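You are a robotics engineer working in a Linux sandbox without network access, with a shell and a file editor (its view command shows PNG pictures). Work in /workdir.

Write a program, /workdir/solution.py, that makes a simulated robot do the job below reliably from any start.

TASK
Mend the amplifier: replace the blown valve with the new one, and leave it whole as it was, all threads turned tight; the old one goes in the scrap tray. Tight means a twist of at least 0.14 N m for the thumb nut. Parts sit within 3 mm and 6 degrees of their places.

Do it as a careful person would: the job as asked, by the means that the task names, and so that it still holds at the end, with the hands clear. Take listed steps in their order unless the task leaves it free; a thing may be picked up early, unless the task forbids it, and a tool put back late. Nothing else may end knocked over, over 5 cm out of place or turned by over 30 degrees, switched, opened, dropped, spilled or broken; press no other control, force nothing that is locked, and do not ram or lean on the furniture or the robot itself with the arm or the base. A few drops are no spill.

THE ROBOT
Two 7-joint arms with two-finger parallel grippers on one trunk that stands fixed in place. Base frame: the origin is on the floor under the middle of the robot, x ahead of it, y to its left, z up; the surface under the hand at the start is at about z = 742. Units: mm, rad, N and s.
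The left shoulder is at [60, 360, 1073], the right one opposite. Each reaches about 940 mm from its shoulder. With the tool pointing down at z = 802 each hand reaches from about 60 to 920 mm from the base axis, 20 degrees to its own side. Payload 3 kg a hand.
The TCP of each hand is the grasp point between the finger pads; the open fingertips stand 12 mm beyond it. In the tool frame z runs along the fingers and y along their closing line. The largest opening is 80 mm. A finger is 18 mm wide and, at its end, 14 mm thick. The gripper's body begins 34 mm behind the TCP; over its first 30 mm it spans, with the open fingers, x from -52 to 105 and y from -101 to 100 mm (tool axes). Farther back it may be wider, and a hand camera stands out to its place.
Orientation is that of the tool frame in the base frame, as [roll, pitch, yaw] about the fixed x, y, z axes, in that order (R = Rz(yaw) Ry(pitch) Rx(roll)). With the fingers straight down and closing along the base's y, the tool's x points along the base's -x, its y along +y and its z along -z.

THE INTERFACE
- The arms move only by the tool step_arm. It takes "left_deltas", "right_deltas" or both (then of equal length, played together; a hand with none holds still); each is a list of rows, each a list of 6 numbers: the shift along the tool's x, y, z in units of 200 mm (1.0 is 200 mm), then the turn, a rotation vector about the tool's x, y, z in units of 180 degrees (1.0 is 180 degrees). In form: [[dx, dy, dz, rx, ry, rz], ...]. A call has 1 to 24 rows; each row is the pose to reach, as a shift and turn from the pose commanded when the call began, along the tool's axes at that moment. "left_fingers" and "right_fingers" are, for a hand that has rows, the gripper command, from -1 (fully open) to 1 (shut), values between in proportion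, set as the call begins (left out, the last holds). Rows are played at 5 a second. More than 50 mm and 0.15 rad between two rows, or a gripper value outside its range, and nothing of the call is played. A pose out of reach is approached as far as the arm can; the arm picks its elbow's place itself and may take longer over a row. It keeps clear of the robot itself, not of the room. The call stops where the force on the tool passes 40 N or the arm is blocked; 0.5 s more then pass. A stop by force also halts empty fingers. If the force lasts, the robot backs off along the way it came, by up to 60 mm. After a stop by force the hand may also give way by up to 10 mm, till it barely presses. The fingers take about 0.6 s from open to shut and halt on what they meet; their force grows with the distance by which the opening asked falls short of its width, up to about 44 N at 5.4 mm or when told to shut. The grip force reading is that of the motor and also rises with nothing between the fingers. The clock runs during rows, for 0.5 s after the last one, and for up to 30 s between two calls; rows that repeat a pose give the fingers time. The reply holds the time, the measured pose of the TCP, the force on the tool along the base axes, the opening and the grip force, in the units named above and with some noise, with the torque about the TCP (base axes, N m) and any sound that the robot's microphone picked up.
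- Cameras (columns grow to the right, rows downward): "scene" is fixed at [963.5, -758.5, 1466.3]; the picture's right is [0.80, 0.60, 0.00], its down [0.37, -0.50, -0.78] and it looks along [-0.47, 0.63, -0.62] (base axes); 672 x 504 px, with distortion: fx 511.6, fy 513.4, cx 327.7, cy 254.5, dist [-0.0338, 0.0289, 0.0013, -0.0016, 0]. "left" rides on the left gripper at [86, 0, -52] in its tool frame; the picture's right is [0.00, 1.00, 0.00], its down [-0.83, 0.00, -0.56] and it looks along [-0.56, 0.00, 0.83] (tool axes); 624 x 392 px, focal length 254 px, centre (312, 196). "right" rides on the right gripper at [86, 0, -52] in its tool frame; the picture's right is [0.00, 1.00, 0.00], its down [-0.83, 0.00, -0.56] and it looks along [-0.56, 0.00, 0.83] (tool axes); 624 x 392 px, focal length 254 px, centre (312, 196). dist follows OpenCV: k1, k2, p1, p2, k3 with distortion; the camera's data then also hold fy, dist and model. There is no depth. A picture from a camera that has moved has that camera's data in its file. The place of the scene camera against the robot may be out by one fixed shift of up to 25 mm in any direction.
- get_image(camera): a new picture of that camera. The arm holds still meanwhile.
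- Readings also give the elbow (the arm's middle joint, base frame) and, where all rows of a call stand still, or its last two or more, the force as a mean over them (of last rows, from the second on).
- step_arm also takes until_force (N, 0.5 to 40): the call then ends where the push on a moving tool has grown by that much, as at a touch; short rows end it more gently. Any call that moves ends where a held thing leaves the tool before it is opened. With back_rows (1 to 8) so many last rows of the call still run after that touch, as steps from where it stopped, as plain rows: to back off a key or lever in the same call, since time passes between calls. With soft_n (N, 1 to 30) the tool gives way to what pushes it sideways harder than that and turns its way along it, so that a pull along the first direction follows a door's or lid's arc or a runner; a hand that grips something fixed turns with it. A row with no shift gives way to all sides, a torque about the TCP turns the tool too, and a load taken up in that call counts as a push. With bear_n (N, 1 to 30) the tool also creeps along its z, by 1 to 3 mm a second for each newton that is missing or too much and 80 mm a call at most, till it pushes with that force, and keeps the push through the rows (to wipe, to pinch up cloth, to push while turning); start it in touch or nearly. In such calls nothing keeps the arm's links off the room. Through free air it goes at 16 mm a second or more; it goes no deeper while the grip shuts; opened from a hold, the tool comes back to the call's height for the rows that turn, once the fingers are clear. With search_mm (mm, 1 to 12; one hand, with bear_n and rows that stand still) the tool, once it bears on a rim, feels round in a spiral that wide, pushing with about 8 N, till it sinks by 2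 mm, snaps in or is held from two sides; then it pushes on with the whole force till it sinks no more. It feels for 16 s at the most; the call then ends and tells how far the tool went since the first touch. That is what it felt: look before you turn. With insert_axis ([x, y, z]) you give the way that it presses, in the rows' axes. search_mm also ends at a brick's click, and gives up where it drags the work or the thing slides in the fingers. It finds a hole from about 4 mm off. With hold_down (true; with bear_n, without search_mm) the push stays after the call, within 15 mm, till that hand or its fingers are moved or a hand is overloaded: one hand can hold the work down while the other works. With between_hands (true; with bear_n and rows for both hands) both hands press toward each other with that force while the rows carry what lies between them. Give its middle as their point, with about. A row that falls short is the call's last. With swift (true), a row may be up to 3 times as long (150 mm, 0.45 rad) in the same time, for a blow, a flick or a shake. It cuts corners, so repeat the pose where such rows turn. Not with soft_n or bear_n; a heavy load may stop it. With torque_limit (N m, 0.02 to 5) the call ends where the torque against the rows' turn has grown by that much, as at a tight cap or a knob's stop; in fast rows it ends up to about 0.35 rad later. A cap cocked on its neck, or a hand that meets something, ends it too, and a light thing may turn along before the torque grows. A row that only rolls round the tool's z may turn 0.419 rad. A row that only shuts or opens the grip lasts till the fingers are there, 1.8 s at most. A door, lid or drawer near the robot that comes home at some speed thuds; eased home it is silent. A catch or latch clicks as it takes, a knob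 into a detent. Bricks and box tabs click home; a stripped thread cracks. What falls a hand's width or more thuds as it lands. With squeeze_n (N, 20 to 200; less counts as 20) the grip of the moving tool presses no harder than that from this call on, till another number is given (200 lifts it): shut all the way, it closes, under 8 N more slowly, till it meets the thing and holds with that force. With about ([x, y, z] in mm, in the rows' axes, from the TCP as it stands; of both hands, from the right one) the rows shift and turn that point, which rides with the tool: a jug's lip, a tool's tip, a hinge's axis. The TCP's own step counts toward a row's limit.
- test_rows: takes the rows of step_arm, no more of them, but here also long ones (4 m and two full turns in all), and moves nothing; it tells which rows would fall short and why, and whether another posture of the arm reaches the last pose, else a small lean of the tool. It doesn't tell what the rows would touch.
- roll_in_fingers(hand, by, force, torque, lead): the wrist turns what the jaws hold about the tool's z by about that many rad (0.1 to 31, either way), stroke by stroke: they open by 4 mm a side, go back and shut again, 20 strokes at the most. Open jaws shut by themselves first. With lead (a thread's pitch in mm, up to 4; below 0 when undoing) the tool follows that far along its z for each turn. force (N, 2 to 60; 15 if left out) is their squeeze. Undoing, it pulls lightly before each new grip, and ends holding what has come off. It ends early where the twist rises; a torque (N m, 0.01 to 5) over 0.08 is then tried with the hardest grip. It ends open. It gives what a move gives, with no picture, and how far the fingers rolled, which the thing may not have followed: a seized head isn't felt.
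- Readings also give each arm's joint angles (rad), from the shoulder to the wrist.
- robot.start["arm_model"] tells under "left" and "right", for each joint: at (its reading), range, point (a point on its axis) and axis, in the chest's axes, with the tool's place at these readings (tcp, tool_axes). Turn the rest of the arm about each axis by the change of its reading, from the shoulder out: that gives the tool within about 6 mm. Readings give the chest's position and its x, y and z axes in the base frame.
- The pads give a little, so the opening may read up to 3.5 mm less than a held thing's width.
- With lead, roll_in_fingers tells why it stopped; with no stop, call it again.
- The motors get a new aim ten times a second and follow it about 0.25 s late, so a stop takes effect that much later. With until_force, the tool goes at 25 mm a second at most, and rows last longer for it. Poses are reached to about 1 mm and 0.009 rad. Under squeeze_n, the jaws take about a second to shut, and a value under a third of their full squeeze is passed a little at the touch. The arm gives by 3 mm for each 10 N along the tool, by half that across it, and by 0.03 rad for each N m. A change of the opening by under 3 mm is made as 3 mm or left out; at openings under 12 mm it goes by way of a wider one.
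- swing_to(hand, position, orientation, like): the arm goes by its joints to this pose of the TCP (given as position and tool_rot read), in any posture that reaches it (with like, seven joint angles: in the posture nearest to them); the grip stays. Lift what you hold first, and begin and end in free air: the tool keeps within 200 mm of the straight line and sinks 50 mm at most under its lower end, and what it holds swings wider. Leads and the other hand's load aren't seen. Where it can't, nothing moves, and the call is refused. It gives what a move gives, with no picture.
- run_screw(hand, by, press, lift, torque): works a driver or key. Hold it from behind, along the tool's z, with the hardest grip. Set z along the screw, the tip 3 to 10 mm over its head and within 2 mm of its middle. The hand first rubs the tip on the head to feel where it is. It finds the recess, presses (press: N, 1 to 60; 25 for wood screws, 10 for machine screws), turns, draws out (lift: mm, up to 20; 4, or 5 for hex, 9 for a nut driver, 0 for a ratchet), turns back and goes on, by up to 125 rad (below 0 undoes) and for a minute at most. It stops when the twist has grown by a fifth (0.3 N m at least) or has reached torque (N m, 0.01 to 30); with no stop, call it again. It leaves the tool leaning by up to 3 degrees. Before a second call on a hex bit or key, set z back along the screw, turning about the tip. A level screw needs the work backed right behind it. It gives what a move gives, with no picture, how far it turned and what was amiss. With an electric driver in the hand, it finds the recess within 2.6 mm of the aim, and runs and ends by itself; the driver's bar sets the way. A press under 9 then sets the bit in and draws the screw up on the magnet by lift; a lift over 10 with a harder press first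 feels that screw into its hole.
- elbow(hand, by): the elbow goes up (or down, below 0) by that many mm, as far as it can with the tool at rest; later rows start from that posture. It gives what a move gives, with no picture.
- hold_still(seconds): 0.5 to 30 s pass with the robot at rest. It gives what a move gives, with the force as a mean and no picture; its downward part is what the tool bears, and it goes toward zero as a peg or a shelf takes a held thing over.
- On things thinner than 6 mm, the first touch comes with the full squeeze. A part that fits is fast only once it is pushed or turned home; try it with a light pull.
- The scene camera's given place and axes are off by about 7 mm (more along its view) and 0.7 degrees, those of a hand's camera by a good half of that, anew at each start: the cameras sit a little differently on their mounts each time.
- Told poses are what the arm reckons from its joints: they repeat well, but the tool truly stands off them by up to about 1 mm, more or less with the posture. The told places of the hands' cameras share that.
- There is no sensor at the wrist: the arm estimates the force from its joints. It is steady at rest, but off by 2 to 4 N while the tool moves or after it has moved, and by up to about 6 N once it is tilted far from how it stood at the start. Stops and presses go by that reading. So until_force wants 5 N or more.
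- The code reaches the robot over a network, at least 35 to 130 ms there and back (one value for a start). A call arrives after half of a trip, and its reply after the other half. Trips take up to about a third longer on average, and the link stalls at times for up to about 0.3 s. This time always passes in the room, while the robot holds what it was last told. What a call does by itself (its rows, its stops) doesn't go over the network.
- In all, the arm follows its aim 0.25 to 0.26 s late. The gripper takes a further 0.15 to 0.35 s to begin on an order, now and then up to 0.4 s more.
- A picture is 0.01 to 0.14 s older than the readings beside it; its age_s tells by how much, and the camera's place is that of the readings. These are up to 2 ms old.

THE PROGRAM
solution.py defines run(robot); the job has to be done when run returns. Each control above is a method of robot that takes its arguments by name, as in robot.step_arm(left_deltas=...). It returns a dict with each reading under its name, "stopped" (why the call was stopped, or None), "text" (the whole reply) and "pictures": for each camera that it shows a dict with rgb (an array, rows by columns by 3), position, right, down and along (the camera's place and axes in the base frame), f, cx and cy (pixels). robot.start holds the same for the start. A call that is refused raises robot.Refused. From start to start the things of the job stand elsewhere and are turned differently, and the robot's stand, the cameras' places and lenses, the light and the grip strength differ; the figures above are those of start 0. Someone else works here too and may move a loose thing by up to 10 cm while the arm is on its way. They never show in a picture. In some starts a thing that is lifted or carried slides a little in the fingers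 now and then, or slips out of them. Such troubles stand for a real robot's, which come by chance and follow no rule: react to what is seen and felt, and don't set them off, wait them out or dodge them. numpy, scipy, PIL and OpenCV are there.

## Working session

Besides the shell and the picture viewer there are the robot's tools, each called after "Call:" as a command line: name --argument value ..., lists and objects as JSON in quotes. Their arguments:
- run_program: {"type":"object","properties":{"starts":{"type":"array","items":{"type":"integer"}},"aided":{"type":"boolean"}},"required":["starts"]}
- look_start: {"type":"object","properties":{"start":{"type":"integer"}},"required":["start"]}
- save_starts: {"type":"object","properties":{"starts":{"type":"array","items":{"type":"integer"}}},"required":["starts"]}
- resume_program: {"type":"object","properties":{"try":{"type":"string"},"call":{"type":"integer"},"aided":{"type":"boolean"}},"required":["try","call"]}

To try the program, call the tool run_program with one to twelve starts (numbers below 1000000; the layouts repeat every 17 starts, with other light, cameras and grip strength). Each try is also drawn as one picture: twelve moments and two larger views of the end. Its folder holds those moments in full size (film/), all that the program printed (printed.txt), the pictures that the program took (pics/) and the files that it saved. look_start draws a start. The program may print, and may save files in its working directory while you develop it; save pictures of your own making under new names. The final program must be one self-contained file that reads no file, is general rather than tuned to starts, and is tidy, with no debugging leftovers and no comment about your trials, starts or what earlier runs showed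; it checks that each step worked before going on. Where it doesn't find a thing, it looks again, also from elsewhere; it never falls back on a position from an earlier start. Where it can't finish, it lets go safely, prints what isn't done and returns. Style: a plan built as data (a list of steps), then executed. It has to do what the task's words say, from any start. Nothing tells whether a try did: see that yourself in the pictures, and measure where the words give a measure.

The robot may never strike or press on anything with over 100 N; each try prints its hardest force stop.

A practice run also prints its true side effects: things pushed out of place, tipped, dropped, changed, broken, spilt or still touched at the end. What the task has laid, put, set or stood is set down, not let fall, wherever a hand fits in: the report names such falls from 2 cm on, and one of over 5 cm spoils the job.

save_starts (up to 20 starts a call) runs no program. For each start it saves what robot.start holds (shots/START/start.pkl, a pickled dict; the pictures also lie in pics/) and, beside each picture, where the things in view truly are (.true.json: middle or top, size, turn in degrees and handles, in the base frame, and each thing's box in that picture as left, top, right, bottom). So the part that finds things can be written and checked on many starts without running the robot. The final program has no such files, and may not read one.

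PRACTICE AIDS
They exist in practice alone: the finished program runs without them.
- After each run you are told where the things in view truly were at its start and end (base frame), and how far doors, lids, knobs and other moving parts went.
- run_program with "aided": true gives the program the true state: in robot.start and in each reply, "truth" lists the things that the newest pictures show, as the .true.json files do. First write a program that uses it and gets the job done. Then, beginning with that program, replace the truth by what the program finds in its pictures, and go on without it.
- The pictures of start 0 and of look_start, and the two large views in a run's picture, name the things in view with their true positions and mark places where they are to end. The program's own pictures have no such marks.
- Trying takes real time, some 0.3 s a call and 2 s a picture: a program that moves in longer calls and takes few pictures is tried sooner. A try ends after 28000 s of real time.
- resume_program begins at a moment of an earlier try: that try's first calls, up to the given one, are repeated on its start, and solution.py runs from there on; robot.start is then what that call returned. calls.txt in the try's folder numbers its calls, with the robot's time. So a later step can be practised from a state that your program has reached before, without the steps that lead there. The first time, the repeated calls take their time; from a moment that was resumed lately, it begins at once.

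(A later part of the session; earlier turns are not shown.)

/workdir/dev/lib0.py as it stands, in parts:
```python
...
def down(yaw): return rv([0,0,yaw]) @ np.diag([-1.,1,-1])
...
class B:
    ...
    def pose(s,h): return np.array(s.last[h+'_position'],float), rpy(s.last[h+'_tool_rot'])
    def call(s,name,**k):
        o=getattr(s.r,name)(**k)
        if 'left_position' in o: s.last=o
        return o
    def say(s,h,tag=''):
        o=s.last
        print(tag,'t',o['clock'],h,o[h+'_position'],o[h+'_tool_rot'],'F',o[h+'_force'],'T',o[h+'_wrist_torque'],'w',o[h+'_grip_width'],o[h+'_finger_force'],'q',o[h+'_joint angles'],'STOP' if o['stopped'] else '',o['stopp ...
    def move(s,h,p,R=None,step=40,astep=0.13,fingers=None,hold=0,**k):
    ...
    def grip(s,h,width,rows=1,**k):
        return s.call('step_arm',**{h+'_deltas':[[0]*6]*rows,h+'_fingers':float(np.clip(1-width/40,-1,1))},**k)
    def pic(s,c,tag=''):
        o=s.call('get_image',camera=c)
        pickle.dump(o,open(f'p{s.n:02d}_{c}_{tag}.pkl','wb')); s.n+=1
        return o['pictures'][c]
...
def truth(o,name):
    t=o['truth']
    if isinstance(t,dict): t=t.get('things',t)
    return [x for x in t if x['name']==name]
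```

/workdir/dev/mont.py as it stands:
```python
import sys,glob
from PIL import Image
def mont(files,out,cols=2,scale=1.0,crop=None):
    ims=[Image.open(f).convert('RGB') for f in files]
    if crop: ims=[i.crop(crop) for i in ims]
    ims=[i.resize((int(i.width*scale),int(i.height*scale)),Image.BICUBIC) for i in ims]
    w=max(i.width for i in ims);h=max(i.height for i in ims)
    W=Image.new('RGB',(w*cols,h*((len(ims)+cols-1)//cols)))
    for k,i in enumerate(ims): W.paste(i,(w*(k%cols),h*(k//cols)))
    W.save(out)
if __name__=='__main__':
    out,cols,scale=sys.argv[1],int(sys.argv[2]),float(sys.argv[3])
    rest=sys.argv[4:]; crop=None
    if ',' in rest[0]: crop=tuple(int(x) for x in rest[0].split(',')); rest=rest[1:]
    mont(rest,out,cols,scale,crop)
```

View /workdir/v/a.png

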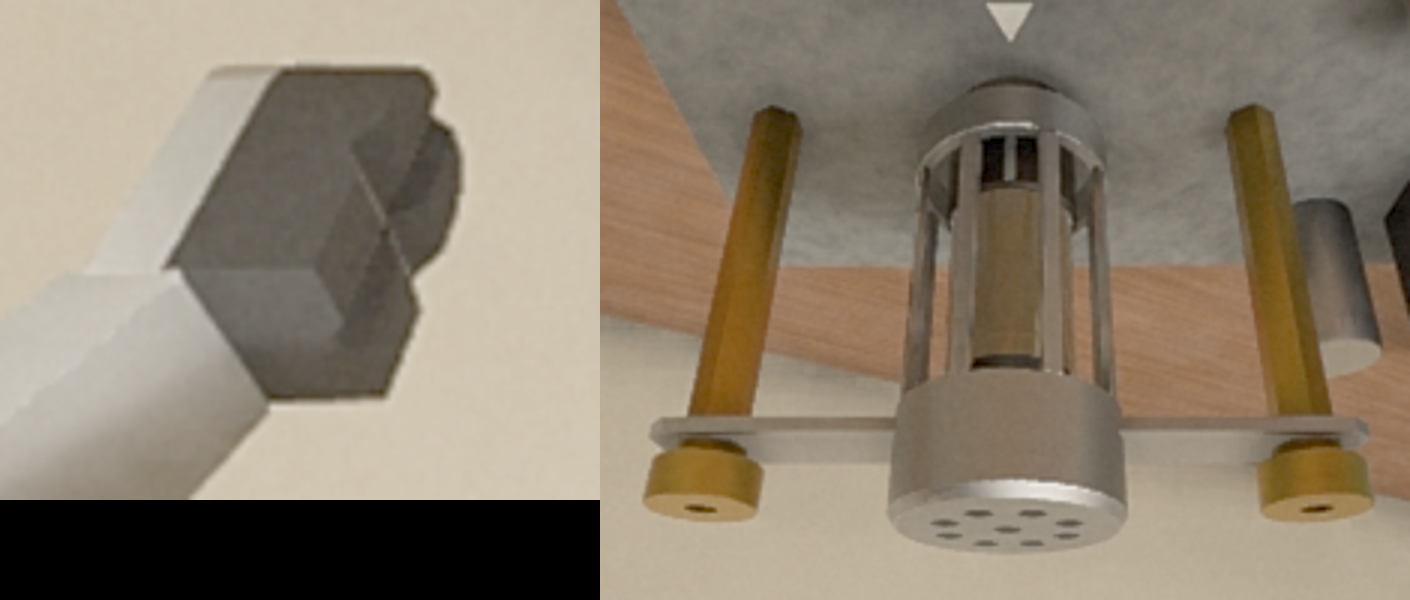

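```bash
cd /workdir; cat > dev/e2.py <<'E'
def short(o): return ' | '.join(l for l in o['text'].split('\n') if not any(l.startswith(w) for w in ['right_','chest','left_elbow','left joints']))
def run(robot):
    b=B(robot); h='left'
    T=lambda n:[(t['centre'],t['yaw'],t['tilt']) for t in truth(b.last,n) if 'centre' in t]
    nuts=sorted([np.array(t['centre']) for t in truth(robot.start,'thumb nut')],key=lambda p:-p[1])
    n=nuts[0]
    b.move(h,[n[0],n[1],960],down(-0.5),fingers=0.0); b.pic(h,'a')
    b.move(h,[n[0],n[1],901],down(-0.5),step=10,until_force=8); b.say(h); b.pic(h,'b')
    for k in range(8):
        o=b.call('roll_in_fingers',hand=h,by=-6.283,force=20,lead=-1.0); print(short(o)); b.pic(h,'c'); print(T('thumb nut'))
        if o[h+'_grip_width']<24: break
    p,R=b.pose(h)
    b.move(h,p+[0,0,30]); b.say(h); b.pic(h,'d'); print(T('thumb nut'))
    b.pic('scene')
E
cat dev/lib0.py dev/e2.py > solution.py
```

```text
(no output)
```

Call:
run_program --starts '[6]' --aided true

```text
start 6: the program ran to its end; ended at 223 s after 19 calls; force stops 0; side effects: cage nut is still touched; picture: runs/004_start6/film.png
truly, at the start (base frame, mm): valve amplifier middle [760.0, 212.0, 817.0], turned -82.0 degrees; valve cage middle [774.0, 161.0, 856.0], turned -82.0 degrees; new valve middle [582.0, -348.0, 762.0], turned 77.0 degrees; thumb nut middle [765.0, 223.0, 893.0], turned -82.0 degrees; thumb nut middle [782.0, 100.0, 893.0], turned -82.0 degrees; blown valve middle [774.0, 161.0, 842.0], turned -82.0 degrees; scrap tray top [524.0, -178.0, 754.0], turned -21.0 degrees; finger guard middle [616.0, 278.0, 755.0], turned -90.0 degrees; scrap tray middle [524.0, -178.0, 762.0], turned -21.0 degrees; guard rest middle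 [617.0, 280.0, 747.0], turned -90.0 degrees; pickup ring middle [497.0, 271.0, 744.0], turned -90.0 degrees; pickup ring middle [497.0, 347.0, 744.0], turned -90.0 degrees; tailpiece middle [507.0, 205.0, 747.0], turned -90.0 degrees; polish bottle middle [420.0, -30.0, 792.0], turned -90.0 degrees; plywood job board middle [461.0, -317.0, 754.0], turned -90.0 degrees; fret oil bottle middle [351.0, -30.0, 783.0], turned -90.0 degrees
truly, at the end (base frame, mm): valve amplifier middle [760.0, 212.0, 817.0], turned -82.0 degrees; valve cage middle [774.0, 161.0, 856.0], turned -82.0 degrees; new valve middle [582.0, -348.0, 762.0], turned 77.0 degrees; thumb nut middle [765.0, 223.0, 934.0], turned -100.0 degrees; thumb nut middle [782.0, 100.0, 893.0], turned -82.0 degrees; blown valve middle [774.0, 161.0, 842.0], turned -82.0 degrees; scrap tray top [524.0, -178.0, 754.0], turned -21.0 degrees; finger guard middle [616.0, 278.0, 755.0], turned -90.0 degrees; guard rest middle [617.0, 280.0, 747.0], turned -90.0 degrees; tailpiece middle [507.0, 205.0, 747.0], turned -90.0 degrees; orange duster middle [570.0, 32.0, 762.0], its own corners [[619.0, 64.0, 741.0], [645.0, -8.0, 743.0], [525.0, 62.0, 771.0], [505.0, 105.0, 741.0]], 20% lying open; pickup ring middle [497.0, 271.0, 744.0], turned -90.0 degrees; pickup ring middle [497.0, 347.0, 744.0], turned -90.0 degrees; scrap tray middle [524.0, -178.0, 762.0], turned -21.0 degrees; polish bottle middle [420.0, -30.0, 792.0], turned -90.0 degrees; plywood job board middle [461.0, -317.0, 754.0], turned -90.0 degrees
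 | strokes: 4
[([765.0, 223.0, 894.0], -83.0, 0), ([782.0, 100.0, 893.0], -82.0, 0)]
clock: 77.6 | left_position: [764.5, 223.3, 901.2] | left_tool_rot: [3.131, 0.002, 2.644] | left_force: [-0.3, -1.0, 1.2] | left_mean force: [-0.29, -1.04, 1.19] | left_wrist_torque: [0.09, 0.02, -0.06] | left_grip_width: 34.5 | left_finger_force: 0.0 | left_joint angles: [0.113, 0.705, 0.101, 1.48, -0.093, 0.955, -0.253] | fingers rolled: -6.283 | strokes: 4
[([765.0, 223.0, 895.0], -83.0, 0), ([782.0, 100.0, 893.0], -82.0, 0)]
clock: 114.2 | left_position: [764.7, 223.2, 902.3] | left_tool_rot: [3.126, 0.0, 2.653] | left_force: [-0.4, -0.1, 2.1] | left_mean force: [-0.39, -0.19, 2.08] | left_wrist_torque: [0.19, 0.04, -0.13] | left_grip_width: 34.5 | left_finger_force: 0.0 | left_joint angles: [0.115, 0.705, 0.103, 1.477, -0.099, 0.96, -0.239] | fingers rolled: -6.283 | strokes: 4
[([765.0, 223.0, 896.0], -84.0, 0), ([782.0, 100.0, 893.0], -82.0, 0)]
clock: 151.1 | left_position: [765.1, 222.7, 903.5] | left_tool_rot: [3.121, 0.0, 2.655] | left_force: [0.1, -0.1, 1.3] | left_mean force: [0.12, -0.19, 1.32] | left_wrist_torque: [0.08, -0.04, 0.01] | left_grip_width: 34.5 | left_finger_force: 0.0 | left_joint angles: [0.115, 0.703, 0.101, 1.477, -0.105, 0.962, -0.234] | fingers rolled: -6.283 | strokes: 4
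[([765.0, 223.0, 897.0], -85.0, 0), ([782.0, 100.0, 893.0], -82.0, 0)]
clock: 187.3 | left_position: [765.2, 222.8, 904.8] | left_tool_rot: [3.119, 0.003, 2.663] | left_force: [0.6, -1.6, 1.9] | left_mean force: [0.58, -1.58, 1.86] | left_wrist_torque: [0.11, 0.19, -0.05] | left_grip_width: 34.0 | left_finger_force: 0.0 | left_joint angles: [0.117, 0.7, 0.101, 1.48, -0.105, 0.958, -0.223] | fingers rolled: -6.283 | strokes: 4
[([765.0, 223.0, 898.0], -92.0, 0), ([782.0, 100.0, 893.0], -82.0, 0)]
clock: 221.9 | left_position: [764.8, 223.5, 910.5] | left_tool_rot: [3.11, 0.009, 2.667] | left_force: [0.7, -0.2, 0.7] | left_wrist_torque: [0.08, 0.21, -0.08] | left_grip_width: 20.5 | left_finger_force: 18.3 | left_joint angles: [0.119, 0.686, 0.098, 1.489, -0.11, 0.955, -0.218] | fingers rolled: -6.283 | strokes: 4 | stopped: it has come off its thread and is still held
[([765.0, 223.0, 904.0], -100.0, 1), ([782.0, 100.0, 893.0], -82.0, 0)]
 t 222.9 left [764.4, 223.0, 940.9] [3.11, 0.009, 2.667] F [-0.2, -1.9, 2.1] T [0.09, 0.09, -0.12] w 20.5 38.1 q [0.119, 0.646, 0.101, 1.475, -0.105, 1.009, -0.222]  
[([765.0, 223.0, 935.0], -100.0, 1), ([782.0, 100.0, 893.0], -82.0, 0)]
```

```bash
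cd /workdir; P=runs/004_start6/pics; ls $P/*.png; head -c 1500 runs/004_start6/printed.txt; python3 dev/mont.py v/a.png 2 2 160,150,470,392 $(ls $P/*left.png | sed -n '3p;7p;9p;10p')
```

```text
runs/004_start6/pics/000_left.png
runs/004_start6/pics/000_right.png
runs/004_start6/pics/000_scene.png
runs/004_start6/pics/002_left.png
runs/004_start6/pics/005_left.png
runs/004_start6/pics/008_left.png
runs/004_start6/pics/011_left.png
runs/004_start6/pics/014_left.png
runs/004_start6/pics/017_left.png
runs/004_start6/pics/020_left.png
runs/004_start6/pics/023_left.png
runs/004_start6/pics/025_left.png
runs/004_start6/pics/026_scene.png
 t 5.1 left [765.0, 222.6, 899.7] [3.142, -0.002, 2.64] F [0.9, 1.3, 2.3] T [-0.2, 0.18, 0.19] w 40.0 0.1 q [0.124, 0.71, 0.087, 1.471, -0.07, 0.963, -0.271]  
clock: 41.3 | left_position: [765.3, 223.0, 900.6] | left_tool_rot: [3.134, 0.005, 2.642] | left_force: [-0.3, -0.4, 2.0] | left_mean force: [-0.27, -0.38, 1.96] | left_wrist_torque: [0.01, 0.1, 0.06] | left_grip_width: 33.5 | left_finger_force: 0.1 | left_joint angles: [0.117, 0.707, 0.098, 1.48, -0.084, 0.951, -0.26] | fingers rolled: -6.283 | strokes: 4
[([765.0, 223.0, 894.0], -83.0, 0), ([782.0, 100.0, 893.0], -82.0, 0)]
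clock: 77.6 | left_position: [764.5, 223.3, 901.2] | left_tool_rot: [3.131, 0.002, 2.644] | left_force: [-0.3, -1.0, 1.2] | left_mean force: [-0.29, -1.04, 1.19] | left_wrist_torque: [0.09, 0.02, -0.06] | left_grip_width: 34.5 | left_finger_force: 0.0 | left_joint angles: [0.113, 0.705, 0.101, 1.48, -0.093, 0.955, -0.253] | fingers rolled: -6.283 | strokes: 4
[([765.0, 223.0, 895.0], -83.0, 0), ([782.0, 100.0, 893.0], -82.0, 0)]
clock: 114.2 | left_position: [764.7, 223.2, 902.3] | left_tool_rot: [3.126, 0.0, 2.653] | left_force: [-0.4, -0.1, 2.1] | left_mean force: [-0.39, -0.19, 2.08] | left_wrist_torque: [0.19, 0.04, -0.13] | left_grip_width: 34.5 | left_finger_force: 0.0 | left_joint angles: [0.115, 0.705, 0.103, 1.477, -0.099, 0.96, -0.239] | fingers rolled: -6.283 | strokes: 4
[([765.0, 223.0, 896.0], -84.0, 0), ([782.0, 100.0, 893.0], -82.0, 0)]
clock: 151.1 | left_position: [765.1, 222.7, 
```

View /workdir/v/a.png

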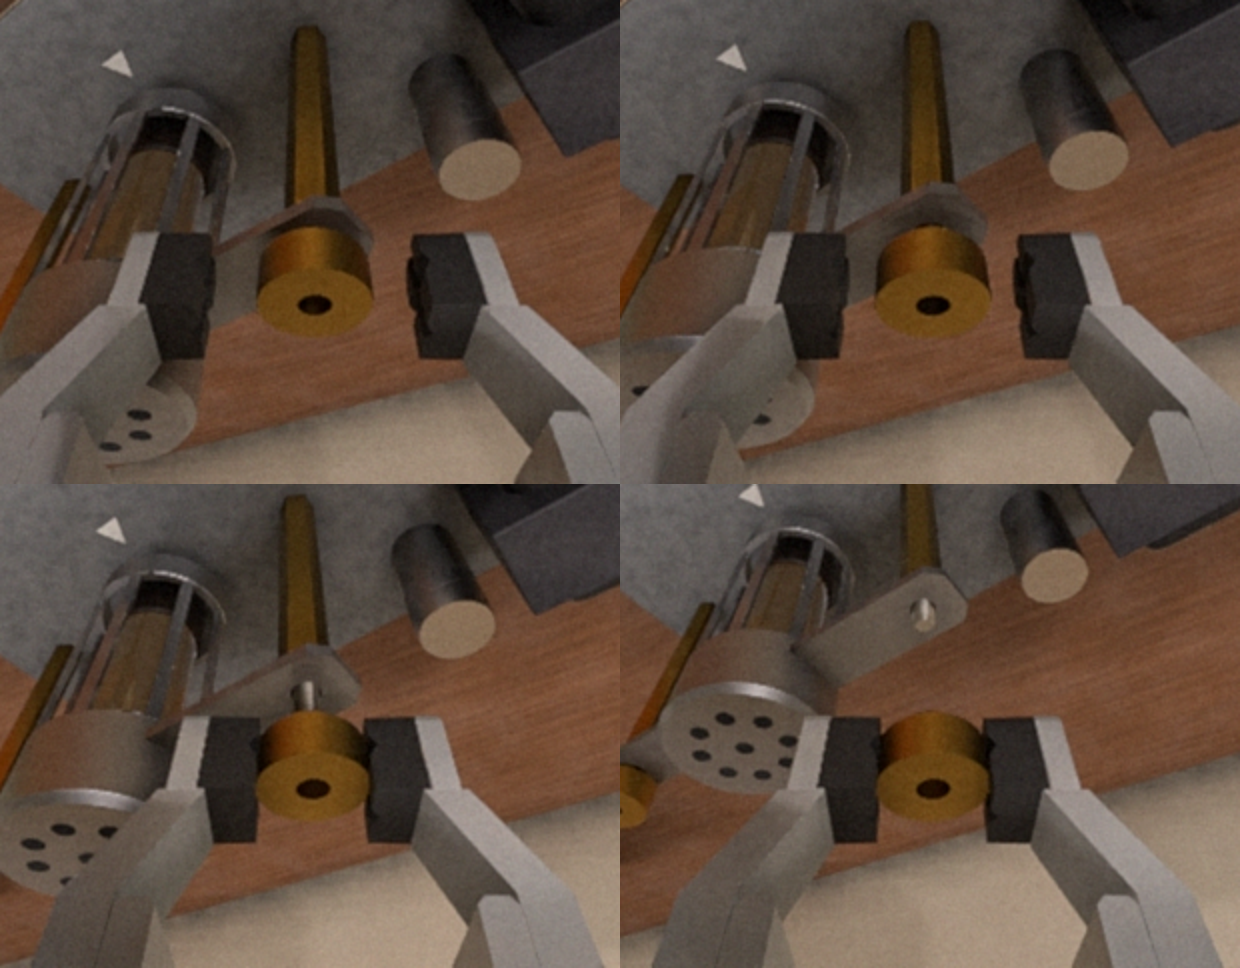

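```bash
cd /workdir; cat > dev/e3.py <<'E'
def short(o): return ' | '.join(l.replace('left_','') for l in o['text'].split('\n') if not any(l.startswith(w) for w in ['right_','chest','left_elbow','left joints','left_joint','left_force']))
def run(robot):
    b=B(robot); h='left'
    def T(n='thumb nut'):
        b.pic(h); print('    ',[(t['centre'],t['yaw'],t['tilt']) for t in truth(b.last,n) if 'centre' in t][0])
    R=down(-0.5)
    b.move(h,[765,223,915],R); b.move(h,[765,223,915],R); T()
    o=b.move(h,[765,223,900],R,step=3,until_force=6); print(short(o)); T()
    o=b.call('roll_in_fingers',hand=h,by=6.283,force=20,lead=1.0,torque=0.2); print(short(o)); T()
    o=b.call('roll_in_fingers',hand=h,by=6.283*4,force=20,lead=1.0,torque=0.2); print(short(o)); T()
    p,_=b.pose(h)
    for k in range(6):
        b.move(h,[765,223,901],down(0.3))
        b.grip(h,0,squeeze_n=20)
        for j in range(10):
            o=b.call('step_arm',left_deltas=[[0,0,0,0,0,0.025],[0,0,0,0,0,0.05]]); print('  ',k,j,o['left_wrist_torque'][2],o['left_tool_rot'][2],o['left_grip_width'],o['left_finger_force'],o['stopped'], [l for l in o['text'].split('\n') if 'sound' in l or 'hear' in l])
        T()
        b.grip(h,34)
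E
cat dev/lib0.py dev/e3.py > solution.py
```

```text
(no output)
```

Call:
resume_program --try "004_start6" --call 18 --aided true

```text
start 6: the program ran to its end; ended at 381 s after 93 calls; force stops 0; side effects: none; picture: runs/005_start6/film.png
truly, at the start (base frame, mm): valve amplifier middle [760.0, 212.0, 817.0], turned -82.0 degrees; valve cage middle [774.0, 161.0, 856.0], turned -82.0 degrees; new valve middle [582.0, -348.0, 762.0], turned 77.0 degrees; thumb nut middle [765.0, 223.0, 893.0], turned -82.0 degrees; thumb nut middle [782.0, 100.0, 893.0], turned -82.0 degrees; blown valve middle [774.0, 161.0, 842.0], turned -82.0 degrees; scrap tray top [524.0, -178.0, 754.0], turned -21.0 degrees; finger guard middle [616.0, 278.0, 755.0], turned -90.0 degrees; scrap tray middle [524.0, -178.0, 762.0], turned -21.0 degrees; guard rest middle [617.0, 280.0, 747.0], turned -90.0 degrees; pickup ring middle [497.0, 271.0, 744.0], turned -90.0 degrees; pickup ring middle [497.0, 347.0, 744.0], turned -90.0 degrees; tailpiece middle [507.0, 205.0, 747.0], turned -90.0 degrees; polish bottle middle [420.0, -30.0, 792.0], turned -90.0 degrees; plywood job board middle [461.0, -317.0, 754.0], turned -90.0 degrees; fret oil bottle middle [351.0, -30.0, 783.0], turned -90.0 degrees
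truly, at the end (base frame, mm): valve amplifier middle [760.0, 212.0, 817.0], turned -82.0 degrees; valve cage middle [774.0, 161.0, 856.0], turned -82.0 degrees; new valve middle [582.0, -348.0, 762.0], turned 77.0 degrees; thumb nut middle [765.0, 223.0, 896.0], turned 65.0 degrees; thumb nut middle [782.0, 100.0, 893.0], turned -82.0 degrees; blown valve middle [774.0, 161.0, 842.0], turned -82.0 degrees; scrap tray top [524.0, -178.0, 754.0], turned -21.0 degrees; finger guard middle [616.0, 278.0, 755.0], turned -90.0 degrees; guard rest middle [617.0, 280.0, 747.0], turned -90.0 degrees; tailpiece middle [507.0, 205.0, 747.0], turned -90.0 degrees; orange duster middle [570.0, 32.0, 762.0], its own corners [[619.0, 64.0, 741.0], [645.0, -8.0, 743.0], [525.0, 62.0, 771.0], [505.0, 105.0, 741.0]], 20% lying open; pickup ring middle [497.0, 271.0, 744.0], turned -90.0 degrees; pickup ring middle [497.0, 347.0, 744.0], turned -90.0 degrees; scrap tray middle [524.0, -178.0, 762.0], turned -21.0 degrees; polish bottle middle [420.0, -30.0, 792.0], turned -90.0 degrees; plywood job board middle [461.0, -317.0, 754.0], turned -90.0 degrees
0, 0)
   0 0 -0.11 -1.246 21.0 18.7 None []
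   0 1 -0.11 -1.246 21.0 18.9 None []
   0 2 -0.11 -1.246 21.0 18.0 None []
   0 3 -0.11 -1.246 21.0 18.2 None []
   0 4 -0.12 -1.246 21.0 18.2 None []
   0 5 -0.11 -1.246 21.0 18.6 None []
   0 6 -0.11 -1.246 21.0 18.2 None []
   0 7 -0.11 -1.246 21.0 18.2 None []
   0 8 -0.11 -1.246 21.0 18.3 None []
   0 9 -0.11 -1.246 21.0 18.0 None []
     ([765.0, 223.0, 896.0], 65.0, 0)
   1 0 -0.12 -1.248 21.0 17.9 None []
   1 1 -0.12 -1.248 21.0 18.3 None []
   1 2 -0.12 -1.248 21.0 18.8 None []
   1 3 -0.13 -1.248 21.0 18.6 None []
   1 4 -0.13 -1.248 21.0 18.4 None []
   1 5 -0.12 -1.248 21.0 17.8 None []
   1 6 -0.13 -1.248 21.0 17.7 None []
   1 7 -0.13 -1.248 21.0 18.5 None []
   1 8 -0.12 -1.248 21.0 18.3 None []
   1 9 -0.13 -1.248 21.0 18.7 None []
     ([765.0, 223.0, 896.0], 65.0, 0)
   2 0 -0.12 -1.248 21.0 18.5 None []
   2 1 -0.13 -1.248 21.0 18.3 None []
   2 2 -0.13 -1.248 21.0 18.6 None []
   2 3 -0.13 -1.248 21.0 18.6 None []
   2 4 -0.13 -1.248 21.0 18.4 None []
   2 5 -0.13 -1.248 21.0 17.7 None []
   2 6 -0.13 -1.248 21.0 18.2 None []
   2 7 -0.13 -1.248 21.0 18.6 None []
   2 8 -0.13 -1.248 21.0 18.6 None []
   2 9 -0.14 -1.248 21.0 18.6 None []
     ([765.0, 223.0, 896.0], 65.0, 0)
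   3 0 -0.1 -1.248 21.0 18.7 None []
   3 1 -0.1 -1.248 21.0 18.7 None []
   3 2 -0.1 -1.248 21.0 18.7 None []
   3 3 -0.1 -1.248 21.0 18.6 None []
   3 4 -0.11 -1.248 21.0 18.9 None []
   3 5 -0.11 -1.248 21.0 19.0 None []
   3 6 -0.11 -1.248 21.0 18.6 None []
   3 7 -0.11 -1.248 21.0 18.7 None []
   3 8 -0.12 -1.248 21.0 18.8 None []
   3 9 -0.11 -1.248 21.0 18.5 None []
     ([765.0, 223.0, 896.0], 65.0, 0)
   4 0 -0.1 -1.248 21.0 18.7 None []
   4 1 -0.1 -1.248 21.0 18.3 None []
   4 2 -0.11 -1.248 21.0 18.3 None []
   4 3 -0.11 -1.248 21.0 18.2 None []
   4 4 -0.11 -1.248 21.0 18.7 None []
   4 5 -0.11 -1.248 21.0 18.9 None []
   4 6 -0.11 -1.248 21.0 17.9 None []
   4 7 -0.12 -1.248 21.0 18.7 None []
   4 8 -0.11 -1.248 21.0 18.1 None []
   4 9 -0.12 -1.248 21.0 17.8 None []
     ([765.0, 223.0, 896.0], 65.0, 0)
   5 0 -0.03 -1.248 21.0 18.7 None []
   5 1 -0.03 -1.248 21.0 18.7 None []
   5 2 -0.03 -1.25 21.0 18.4 None []
   5 3 -0.03 -1.25 21.0 18.3 None []
   5 4 -0.04 -1.25 21.0 18.8 None []
   5 5 -0.04 -1.25 21.0 18.4 None []
   5 6 -0.04 -1.25 21.0 18.6 None []
   5 7 -0.04 -1.25 21.0 18.6 None []
   5 8 -0.04 -1.25 21.0 18.9 None []
   5 9 -0.04 -1.25 21.0 18.4 None []
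     ([765.0, 223.0, 896.0], 65.0, 0)
```

```bash
cd /workdir; head -12 runs/005_start6/printed.txt; ls runs/005_start6; sed -n 15,40p runs/005_start6/calls.txt
```

```text
     ([765.0, 222.0, 908.0], -101.0, 1)
clock: 226.4 | position: [765.0, 223.2, 905.9] | tool_rot: [3.14, 0.002, 2.642] | wrist_torque: [0.02, 0.11, 0.24] | grip_width: 20.2 | finger_force: 37.2 | stopped in row 5 (left hand): the force on the tool changed by as much as was asked; the commanded pose now lies on the row's line, as far along as the tool got
     ([765.0, 223.0, 899.0], -101.0, 0)
clock: 245.5 | position: [765.0, 223.1, 904.8] | tool_rot: [3.141, -0.003, -0.503] | mean force: [0.46, 0.82, 1.55] | wrist_torque: [-0.21, 0.22, -0.08] | grip_width: 32.5 | finger_force: 0.0 | fingers rolled: 6.283 | strokes: 3
     ([765.0, 223.0, 898.0], -101.0, 0)
clock: 306.4 | position: [765.6, 222.9, 902.9] | tool_rot: [3.14, -0.005, -0.681] | mean force: [0.21, 1.53, 2.35] | wrist_torque: [-0.12, 0.2, -0.06] | grip_width: 32.5 | finger_force: 0.2 | fingers rolled: 15.882 | strokes: 6
     ([765.0, 223.0, 896.0], 69.0, 0)
   0 0 -0.11 -1.246 21.0 18.7 None []
   0 1 -0.11 -1.246 21.0 18.9 None []
   0 2 -0.11 -1.246 21.0 18.0 None []
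   0 3 -0.11 -1.246 21.0 18.2 None []
   0 4 -0.12 -1.246 21.0 18.2 None []
calls.txt
film
film.png
p00_left_.pkl
p01_left_.pkl
p02_left_.pkl
p03_left_.pkl
p04_left_.pkl
p05_left_.pkl
p06_left_.pkl
p07_left_.pkl
p08_left_.pkl
p09_left_.pkl
pics
printed.txt
solution.py
15 221.9 s roll_in_fingers
16 222.0 s get_image
17 222.9 s step_arm
18 223.1 s get_image
19 223.9 s step_arm
20 224.7 s step_arm
21 224.8 s get_image
22 226.4 s step_arm
23 226.6 s get_image
24 245.5 s roll_in_fingers
25 245.6 s get_image
26 306.4 s roll_in_fingers
27 306.5 s get_image
28 309.0 s step_arm
29 310.4 s step_arm
30 312.0 s step_arm
31 312.8 s step_arm
32 313.6 s step_arm
33 314.4 s step_arm
34 315.3 s step_arm
35 316.1 s step_arm
36 316.9 s step_arm
37 317.7 s step_arm
38 318.5 s step_arm
39 319.3 s step_arm
40 319.5 s get_image
```

```bash
cd /workdir
cat > dev/lib1.py <<'E'
import math, pickle, time
import numpy as np
import cv2
from scipy.spatial.transform import Rotation as Rot

X,Y,Z=np.eye(3)
def rpy(a): return Rot.from_euler('xyz', a).as_matrix()
def rv(v): return Rot.from_rotvec(v).as_matrix()
def rvec(R): return Rot.from_matrix(R).as_rotvec()
def down(yaw,lean=0.0): return rv(Z*yaw) @ rv(-Y*lean) @ np.diag([-1.,1,-1])
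def unit(v):
    v=np.asarray(v,float); return v/np.linalg.norm(v)
def wrap(a): return (a+math.pi)%(2*math.pi)-math.pi
CAMP=np.array([86.,0,-52]); CAMR=np.array([[0,1,0],[-0.8274,0,-0.5616],[-0.5616,0,0.8274]]).T
np.set_printoptions(precision=2,suppress=True,linewidth=200)

class Rig:
    def __init__(s,robot):
        s.r=robot; s.last=robot.start; s.n=0
        s.left=Arm(s,'left'); s.right=Arm(s,'right')
    def call(s,name,**k):
        o=getattr(s.r,name)(**k)
        if 'left_position' in o:
            s.last=o
        for l in o['text'].split('\n'):
            if any(w in l for w in ('sound','heard','microphone','click','thud','crack')): print('   SOUND',l)
        return o
    def pic(s,c,tag=''):
        o=s.call('get_image',camera=c)
        pickle.dump(o,open(f'p{s.n:03d}_{c}_{tag}.pkl','wb')); s.n+=1
        return o['pictures'][c]
    def T(s,name): return [(t['centre'],t['yaw'],t['tilt']) for t in truth(s.last,name) if 'centre' in t]
class Arm:
    def __init__(s,rig,h):
        s.rig=rig; s.h=h; s.side=1 if h=='left' else -1; s.sh=np.array([60,360*s.side,1073.]); s.sync()
    def get(s,k): return s.rig.last[s.h+'_'+k]
    def pose(s): return np.array(s.get('position'),float), rpy(s.get('tool_rot'))
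    def sync(s): s.p,s.R=s.pose()
    def say(s,tag=''):
        o=s.rig.last; p,R=s.pose()
        print(tag,'t',o['clock'],s.h[0],p,'d',p-s.p,'dr',np.degrees(rvec(R@s.R.T)).round(1),'F',s.get('force'),'T',s.get('wrist_torque'),'w',s.get('grip_width'),s.get('finger_force'),(o['stopped'] or '')[:110])
    def play(s,poses,width=None,**k):
        for i in range(0,len(poses),24):
            part=poses[i:i+24]
            rows=[[float(x) for x in np.r_[s.R.T@(p-s.p)/200,rvec(s.R.T@R)/math.pi]] for p,R in part]
            a={s.h+'_deltas':rows}
            if width is not None: a[s.h+'_fingers']=float(np.clip(1-width/40,-1,1))
            o=s.rig.call('step_arm',**a,**k)
            if o['stopped']:
                s.sync(); return o
            s.p,s.R=part[-1]
        return o
    def azim(s,p): return math.atan2(p[1]-s.sh[1],p[0]-s.sh[0])
    def move(s,p,R=None,step=40,astep=0.14,hold=0,**k):
        p=np.asarray(p,float); R=s.R if R is None else R
        ax=np.cross(s.R[:,2],R[:,2]); sw=ax/max(np.linalg.norm(ax),1e-9)*math.atan2(np.linalg.norm(ax),s.R[:,2]@R[:,2])
        tw=rvec((rv(sw)@s.R).T@R)[2]
        q=s.get('joint angles')[6]+s.side*(-tw-(s.azim(p)-s.azim(s.p)))
        if abs(tw)>1.0:
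            k2=round((q+0.785)/(2*math.pi)); tw+=s.side*k2*2*math.pi
        n=max(1,math.ceil(np.linalg.norm(p-s.p)/step),math.ceil(math.hypot(np.linalg.norm(sw),tw)/astep))
        poses=[(s.p+(p-s.p)*t,rv(sw*t)@s.R@rv(Z*tw*t)) for t in np.arange(1,n+1)/n]
        return s.play(poses+[poses[-1]]*hold,**k)
    def grip(s,width,**k): return s.play([(s.p,s.R)],width=width,**k)
    def swing(s,p,R,like=None):
        a=dict(hand=s.h,position=[float(x) for x in p],orientation=[float(x) for x in Rot.from_matrix(R).as_euler('xyz')])
        if like is not None: a['like']=[float(x) for x in like]
        o=s.rig.call('swing_to',**a); s.p,s.R=np.array(p,float),R
        if o['stopped']: s.sync()
        return o
    def pic(s,tag=''): return s.rig.pic(s.h,tag)
def truth(o,name):
    return [x for x in o['truth'] if x['name']==name]
def wrist(sh,p,R):
    c=p-207*R[:,2]; d=sh-c; a=d@R[:,2]; r=np.linalg.norm(d-a*R[:,2]); return math.hypot(a,r-88)
E
cat > dev/e4.py <<'E'
def run(robot):
    g=Rig(robot); a=g.left
    nuts=sorted([np.array(t['centre']) for t in truth(robot.start,'thumb nut')],key=lambda p:p[1])
    n=nuts[0].copy(); az=a.azim(n); lean=math.radians(22); half=math.radians(45)
    def T():
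        a.pic(); print('      ',min(g.T('thumb nut'),key=lambda t:np.linalg.norm(np.array(t[0])-a.p)))
    n[2]=902
    print([wrist(a.sh,n,down(az+f,lean)) for f in (0,0.4,half)])
    a.move(n+[-60,0,80],down(az,lean),width=36); a.move(n+[0,0,30],down(az-half,lean)); a.say(); T()
    a.move(n,step=5); a.say(); T()
    for k in range(30):
        a.grip(0,squeeze_n=25); 
        if k%4==0 or k>18: a.say(f'{k} grip')
        p=a.p
        a.play([(p+Z*t*0.25,down(az-half+2*half*t,lean)) for t in np.arange(1,13)/12])
        if k%4==0 or k>18: a.say(f'{k} turn')
        p=a.p
        if k>16:
            a.move(p+Z*2.5,hold=2); a.say(f'{k} pull')
            if a.pose()[0][2]>a.p[2]-1.0 and a.get('force')[2]>-3: break
            a.move(p)
        if k%4==0: T()
        a.grip(34)
        a.move(p,down(az-half,lean))
    T()
    a.move(a.p+Z*10,step=3); T(); a.say()
    a.move(a.p+Z*20,down(az,lean)); T(); a.say()
    g.call('hold_still',seconds=20); T()
E
cat dev/lib1.py dev/e4.py > solution.py
```

```text
(no output)
```

Call:
run_program --starts '[16]' --aided true

```text
start 16: the program ran to its end; ended at 260 s after 131 calls; force stops 0; side effects: cage nut is still touched; picture: runs/006_start16/film.png
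truly, at the start (base frame, mm): valve amplifier middle [815.0, 308.0, 817.0], turned -44.0 degrees; valve cage middle [858.0, 277.0, 856.0], turned -44.0 degrees; new valve middle [438.0, -82.0, 765.0], turned -119.0 degrees; thumb nut middle [813.0, 320.0, 893.0], turned -44.0 degrees; thumb nut middle [902.0, 235.0, 893.0], turned -44.0 degrees; blown valve middle [858.0, 277.0, 842.0], turned -44.0 degrees; scrap tray top [412.0, -253.0, 754.0], turned 83.0 degrees; leaflet middle [849.0, -230.0, 873.0], turned -90.0 degrees; pickup ring middle [497.0, 447.0, 744.0], turned -90.0 degrees; finger guard middle [616.0, 379.0, 755.0], turned -90.0 degrees; pickup ring middle [497.0, 371.0, 744.0], turned -90.0 degrees; guard rest middle [617.0, 380.0, 747.0], turned -90.0 degrees; plywood job board middle [486.0, -235.0, 754.0], turned -84.0 degrees
truly, at the end (base frame, mm): valve amplifier middle [815.0, 308.0, 817.0], turned -44.0 degrees; valve cage middle [857.0, 277.0, 856.0], turned -44.0 degrees; new valve middle [438.0, -82.0, 765.0], turned -119.0 degrees; thumb nut middle [813.0, 320.0, 893.0], turned -44.0 degrees; thumb nut middle [902.0, 234.0, 932.0], turned -6.0 degrees; blown valve middle [857.0, 277.0, 842.0], turned -44.0 degrees; scrap tray top [412.0, -253.0, 754.0], turned 83.0 degrees; finger guard middle [616.0, 379.0, 755.0], turned -90.0 degrees; guard rest middle [617.0, 380.0, 747.0], turned -90.0 degrees; leaflet middle [849.0, -230.0, 873.0], turned -90.0 degrees; orange duster middle [570.0, 132.0, 762.0], its own corners [[619.0, 164.0, 741.0], [645.0, 92.0, 743.0], [525.0, 162.0, 771.0], [505.0, 205.0, 741.0]], 20% lying open; tailpiece middle [507.0, 305.0, 747.0], turned -90.0 degrees; plywood job board middle [486.0, -235.0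, 754.0], turned -84.0 degrees
.2, -0.17, 0.02] w 21.3 23.8 
20 grip t 189.4 l [901.6 233.9 906.3] d [-0.4 -1.1 -0.7] dr [-0.3 -0.1 -0.1] F [-1.0, 2.0, 0.1] T [-0.23, -0.29, 0.17] w 20.6 23.6 
20 turn t 192.3 l [901.6 233.9 906.5] d [-0.4  -1.1  -0.75] dr [-0.   0.1  0. ] F [-6.2, -0.4, -0.4] T [-0.08, -0.34, 0.19] w 20.6 23.1 
20 pull t 193.5 l [901.6 233.9 906.5] d [-0.4  -1.1  -3.25] dr [-0.   0.1 -0.1] F [-2.2, -0.2, -5.3] T [-0.05, -0.38, 0.19] w 20.6 22.7 
       ([902.0, 234.0, 899.0], 39.0, 0)
21 grip t 200.1 l [902.  233.6 906.5] d [ 0.   -1.4  -0.75] dr [ 0.1  0.2 -0.2] F [-2.2, 1.2, -1.0] T [-0.34, -0.14, -0.08] w 21.3 23.3 
21 turn t 203.1 l [902.1 234.1 906.7] d [ 0.1 -0.9 -0.8] dr [-0.   0.1  0. ] F [-1.0, 0.3, 1.7] T [0.03, -0.02, 0.16] w 21.3 23.3 
21 pull t 204.2 l [902.1 234.1 906.7] d [ 0.1 -0.9 -3.3] dr [ 0.   0.1 -0.1] F [0.7, -0.4, -2.7] T [0.03, -0.04, 0.16] w 21.3 23.1 
22 grip t 210.6 l [901.8 233.7 906.7] d [-0.2 -1.3 -0.8] dr [ 0.  -0.2  0. ] F [-1.4, 2.0, -1.2] T [-0.21, -0.3, 0.05] w 20.6 23.2 
22 turn t 213.6 l [901.8 233.9 906.9] d [-0.2  -1.1  -0.85] dr [-0.1  0.1  0.1] F [-1.8, -0.3, -0.9] T [0.08, -0.09, 0.07] w 20.6 22.7 
22 pull t 214.7 l [901.8 233.9 906.9] d [-0.2  -1.1  -3.35] dr [-0.1  0.2 -0. ] F [-0.3, -0.6, -5.5] T [0.14, -0.09, 0.07] w 20.6 22.7 
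23 grip t 221.1 l [901.8 233.3 907.1] d [-0.2  -1.7  -0.65] dr [ 0.  -0.1 -0. ] F [-2.7, 1.0, 1.1] T [-0.3, -0.09, 0.01] w 21.3 23.1 
23 turn t 224.1 l [902.3 233.8 907.3] d [ 0.3 -1.2 -0.7] dr [ 0.2  0.1 -0.1] F [-0.9, 1.6, 1.6] T [0.01, -0.09, 0.04] w 21.3 23.1 
23 pull t 225.2 l [902.5 233.8 909.4] d [ 0.5 -1.2 -1.1] dr [ 0.1  0.2 -0.2] F [-0.5, 0.4, -1.6] T [0.07, -0.13, 0.02] w 21.3 23.3 
24 grip t 231.6 l [902.3 233.6 907. ] d [ 0.3 -1.4 -1. ] dr [-0.1  0.2 -0.2] F [-1.0, 2.3, -0.5] T [-0.25, -0.22, -0.07] w 20.6 23.5 
24 turn t 234.7 l [902.1 233.9 907. ] d [ 0.1  -1.1  -1.25] dr [ 0.1 -0.  -0. ] F [1.1, 0.9, -0.7] T [-0.12, -0.14, 0.05] w 20.6 22.3 
24 pull t 235.8 l [902.  233.8 909.8] d [ 0.   -1.2  -0.95] dr [ 0.1 -0.  -0.1] F [-0.9, 1.4, -0.6] T [-0.17, -0.31, 0.02] w 20.6 22.7 
       ([902.0, 234.0, 902.0], 39.0, 0)
       ([902.0, 234.0, 912.0], 39.0, 0)
 t 237.3 l [902.5 234.  919.7] d [ 0.5  -1.   -1.05] dr [ 0.1 -0.  -0.1] F [-1.7, 0.9, -1.9] T [0.05, -0.39, 0.04] w 20.6 22.2 
       ([902.0, 234.0, 932.0], -5.0, 0)
 t 239.2 l [902.4 233.6 939.8] d [ 0.4  -1.4  -0.95] dr [-0.1 -0.3  0.3] F [-2.4, 1.6, -1.1] T [-0.12, -0.38, -0.05] w 20.6 22.1 
       ([902.0, 234.0, 932.0], -6.0, 0)
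```

```bash
cd /workdir; head -12 runs/006_start16/printed.txt; cat > dev/e5.py <<'E'
def run(robot):
    g=Rig(robot); a=g.left
    n=np.array([902.,234,902]); az=a.azim(n); lean=math.radians(22); half=math.radians(45)
    def T():
        a.pic(); print('      ',min(g.T('thumb nut'),key=lambda t:np.linalg.norm(np.array(t[0])-a.p)))
    a.move(n+Z*15,down(az+half,lean)); a.say(); T()
    a.move(n,step=2,until_force=6); a.say(); T()
    a.move(a.p-Z*1.5); a.say()
    for k in range(32):
        if k: a.grip(0,squeeze_n=25)
        p=a.p; dz=0.25 if k<24 else 0
        if k<21:
            a.play([(p-Z*t*dz,down(az+half-2*half*t,lean)) for t in np.arange(1,13)/12]); print(k,a.get('wrist_torque')[2],a.pose()[0],a.get('force'))
        else:
            tz=[]
            for j in range(6):
                a.play([(p-Z*t*dz,down(az+half-2*half*t,lean)) for t in np.arange(2*j+1,2*j+3)/12]); tz.append(a.get('wrist_torque')[2])
            print(k,tz,a.pose()[0],a.get('force'),np.degrees(rvec(a.pose()[1]@a.R.T)).round(1)); T()
        if k in(0,1,4): T()
        p=a.p
        a.grip(34)
        a.move(p,down(az+half,lean))
    T(); print(g.T('valve amplifier'))
E
cat dev/lib1.py dev/e5.py > solution.py
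```

```text
[692.1968825190377, 697.6738438883085, 713.0124507154155]
 t 6.0 l [902.1 234.6 931.3] d [ 0.1 -0.4 -0.7] dr [-0.1 -0.1 -0. ] F [-0.2, 0.9, 1.1] T [-0.06, 0.0, 0.07] w 36.4 0.0 
       ([902.0, 235.0, 893.0], -44.0, 0)
 t 7.8 l [901.6 234.1 901.6] d [-0.4 -0.9 -0.4] dr [-0.  -0.1  0.1] F [0.1, 2.3, 1.0] T [-0.27, -0.12, -0.01] w 36.4 0.1 
       ([902.0, 235.0, 893.0], -44.0, 0)
0 grip t 10.2 l [901.9 234.3 901.8] d [-0.1 -0.7 -0.2] dr [-0.  -0.1  0.1] F [2.2, 1.8, 0.8] T [-0.34, -0.14, 0.02] w 21.0 21.5 
0 turn t 13.1 l [902.1 234.2 901.9] d [ 0.1  -0.8  -0.35] dr [-0.2 -0.1  0.2] F [1.4, 0.6, 0.6] T [-0.25, 0.01, 0.06] w 20.6 18.8 
       ([902.0, 234.0, 894.0], 37.0, 0)
4 grip t 45.6 l [901.9 234.  902.4] d [-0.1 -1.  -0.6] dr [-0.3  0.   0.2] F [0.5, 1.6, 0.3] T [-0.31, -0.05, 0.12] w 20.6 23.2 
4 turn t 48.5 l [901.8 234.1 902.7] d [-0.2  -0.9  -0.55] dr [-0.2 -0.2 -0.1] F [-1.2, 0.7, 0.8] T [-0.13, -0.12, -0.02] w 20.6 23.5 
       ([902.0, 234.0, 895.0], 38.0, 0)
8 grip t 80.0 l [902.1 233.5 903.8] d [ 0.1 -1.5 -0.2] dr [-0.3 -0.  -0.2] F [-3.7, 1.0, -0.2] T [-0.37, -0.17, -0.08] w 20.6 23.2 
```

Call:
resume_program --try "006_start16" --call 129 --aided true

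```text
start 16: the program ran to its end; ended at 569 s after 202 calls; force stops 0; side effects: valve cage is still touched; picture: runs/007_start16/film.png
truly, at the start (base frame, mm): valve amplifier middle [815.0, 308.0, 817.0], turned -44.0 degrees; valve cage middle [858.0, 277.0, 856.0], turned -44.0 degrees; new valve middle [438.0, -82.0, 765.0], turned -119.0 degrees; thumb nut middle [813.0, 320.0, 893.0], turned -44.0 degrees; thumb nut middle [902.0, 235.0, 893.0], turned -44.0 degrees; blown valve middle [858.0, 277.0, 842.0], turned -44.0 degrees; scrap tray top [412.0, -253.0, 754.0], turned 83.0 degrees; leaflet middle [849.0, -230.0, 873.0], turned -90.0 degrees; pickup ring middle [497.0, 447.0, 744.0], turned -90.0 degrees; finger guard middle [616.0, 379.0, 755.0], turned -90.0 degrees; pickup ring middle [497.0, 371.0, 744.0], turned -90.0 degrees; guard rest middle [617.0, 380.0, 747.0], turned -90.0 degrees; plywood job board middle [486.0, -235.0, 754.0], turned -84.0 degrees
truly, at the end (base frame, mm): valve amplifier middle [814.0, 308.0, 817.0], turned -44.0 degrees; valve cage middle [856.0, 276.0, 856.0], turned -44.0 degrees; new valve middle [438.0, -82.0, 765.0], turned -119.0 degrees; thumb nut middle [812.0, 320.0, 893.0], turned -44.0 degrees; thumb nut middle [901.0, 233.0, 893.0], turned 44.0 degrees; blown valve middle [856.0, 276.0, 842.0], turned -44.0 degrees; scrap tray top [412.0, -253.0, 754.0], turned 83.0 degrees; finger guard middle [616.0, 379.0, 755.0], turned -90.0 degrees; guard rest middle [617.0, 380.0, 747.0], turned -90.0 degrees; orange duster middle [570.0, 132.0, 762.0], its own corners [[619.0, 164.0, 741.0], [645.0, 92.0, 743.0], [525.0, 162.0, 771.0], [505.0, 205.0, 741.0]], 20% lying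 open; leaflet middle [849.0, -230.0, 873.0], turned -90.0 degrees; tailpiece middle [507.0, 305.0, 747.0], turned -90.0 degrees; plywood job board middle [486.0, -235.0, 754.0], turned -84.0 degrees
2.0, 234.0, 899.0], -140.0, 0)
2 -0.14 [902.1 233.3 905.7] [4.3, 0.8, -0.4]
3 0.1 [902.2 233.2 904.9] [2.9, 1.0, -1.8]
4 0.07 [901.7 233.4 904.6] [-1.7, 0.6, 0.5]
       ([902.0, 234.0, 898.0], -52.0, 0)
5 0.08 [901.7 233.3 904.6] [-2.3, 0.1, 0.2]
6 0.08 [901.8 233.1 904.4] [3.3, -1.3, 0.2]
7 0.11 [901.4 233.6 904.3] [-1.7, -1.0, 0.9]
8 -0.18 [901.8 232.9 904.5] [4.5, -1.6, -0.4]
9 0.03 [901.8 232.8 904.1] [1.5, -0.3, 0.3]
10 0.08 [902.  232.5 903.9] [-0.4, 0.4, 1.2]
11 0.08 [901.8 232.7 903. ] [2.1, -1.2, -0.7]
12 0.09 [902.  232.6 902.9] [1.7, -1.9, 0.3]
13 -0.08 [901.6 232.9 903.3] [4.0, -1.8, -0.1]
14 -0.01 [901.6 232.7 902.4] [2.8, -1.2, -0.6]
15 -0.01 [901.4 232.7 902.6] [3.3, -1.1, -0.7]
16 0.09 [901.8 232.6 902.4] [2.0, -0.2, -0.9]
17 0.02 [901.5 232.5 902.3] [2.2, -1.1, -1.3]
18 -0.06 [901.6 232.2 901.9] [2.3, 0.2, -0.4]
19 0.11 [901.5 232.3 901.6] [0.7, -0.4, -0.1]
20 0.05 [901.4 231.8 901.6] [-1.0, -1.4, 0.0]
21 [0.26, -0.02, 0.06, -0.02, 0.0, 0.05] [901.5 231.9 901.5] [-0.9, -3.1, 0.1] [-0.1  0.1  0.2]
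       ([901.0, 233.0, 894.0], -144.0, 0)
22 [0.14, -0.13, -0.17, 0.07, 0.12, 0.06] [901.4 231.6 901.6] [-2.0, -2.0, 0.2] [ 0.  -0.1  0.1]
       ([901.0, 233.0, 894.0], 127.0, 0)
23 [-0.05, 0.15, 0.0, 0.03, -0.15, 0.07] [900.7 232.6 901.7] [-3.2, 0.0, -0.3] [-0.1  0.3  0.3]
       ([901.0, 233.0, 893.0], 55.0, 0)
24 [0.08, 0.25, 0.0, 0.21, 0.3, 0.11] [900.7 232.7 901.8] [-6.4, 1.6, 2.1] [-0.2  0.1  0.1]
       ([901.0, 233.0, 893.0], 49.0, 0)
25 [0.03, 0.3, 0.04, 0.02, 0.02, -0.1] [900.6 232.6 901.8] [-4.7, -2.2, 0.1] [-0.   0.2  0.1]
       ([901.0, 233.0, 893.0], 48.0, 0)
26 [0.12, 0.29, 0.04, 0.06, 0.2, 0.0] [900.5 232.7 901.7] [-2.0, -1.9, -0.4] [ 0.   0.4 -0.1]
       ([901.0, 233.0, 893.0], 47.0, 0)
27 [0.12, 0.08, 0.12, 0.05, 0.04, 0.27] [900.5 232.7 901.9] [-3.6, -2.6, 0.3] [-0.   0.2  0.1]
       ([901.0, 233.0, 893.0], 47.0, 0)
28 [0.18, 0.29, 0.2, -0.13, 0.12, 0.09] [900.7 232.7 901.6] [-3.9, -2.7, 1.4] [-0.4  0.3  0.1]
       ([901.0, 233.0, 893.0], 46.0, 0)
29 [0.04, 0.16, 0.1, -0.03, 0.16, 0.04] [900.7 232.5 901.4] [-4.4, -1.4, 2.1] [-0.1  0.3  0. ]
       ([901.0, 233.0, 893.0], 45.0, 0)
30 [0.05, 0.19, 0.07, -0.07, 0.13, 0.09] [900.8 232.4 901.8] [-6.8, -0.8, 0.5] [-0.   0.2  0.1]
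       ([901.0, 233.0, 893.0], 45.0, 0)
31 [0.12, 0.44, -0.01, 0.01, 0.22, -0.13] [900.8 232.6 902. ] [-3.6, -4.9, 1.6] [-0.2  0.4 -0. ]
       ([901.0, 233.0, 893.0], 44.0, 0)
       ([901.0, 233.0, 893.0], 44.0, 0)
[([814.0, 308.0, 817.0], -44.0, 0)]
```

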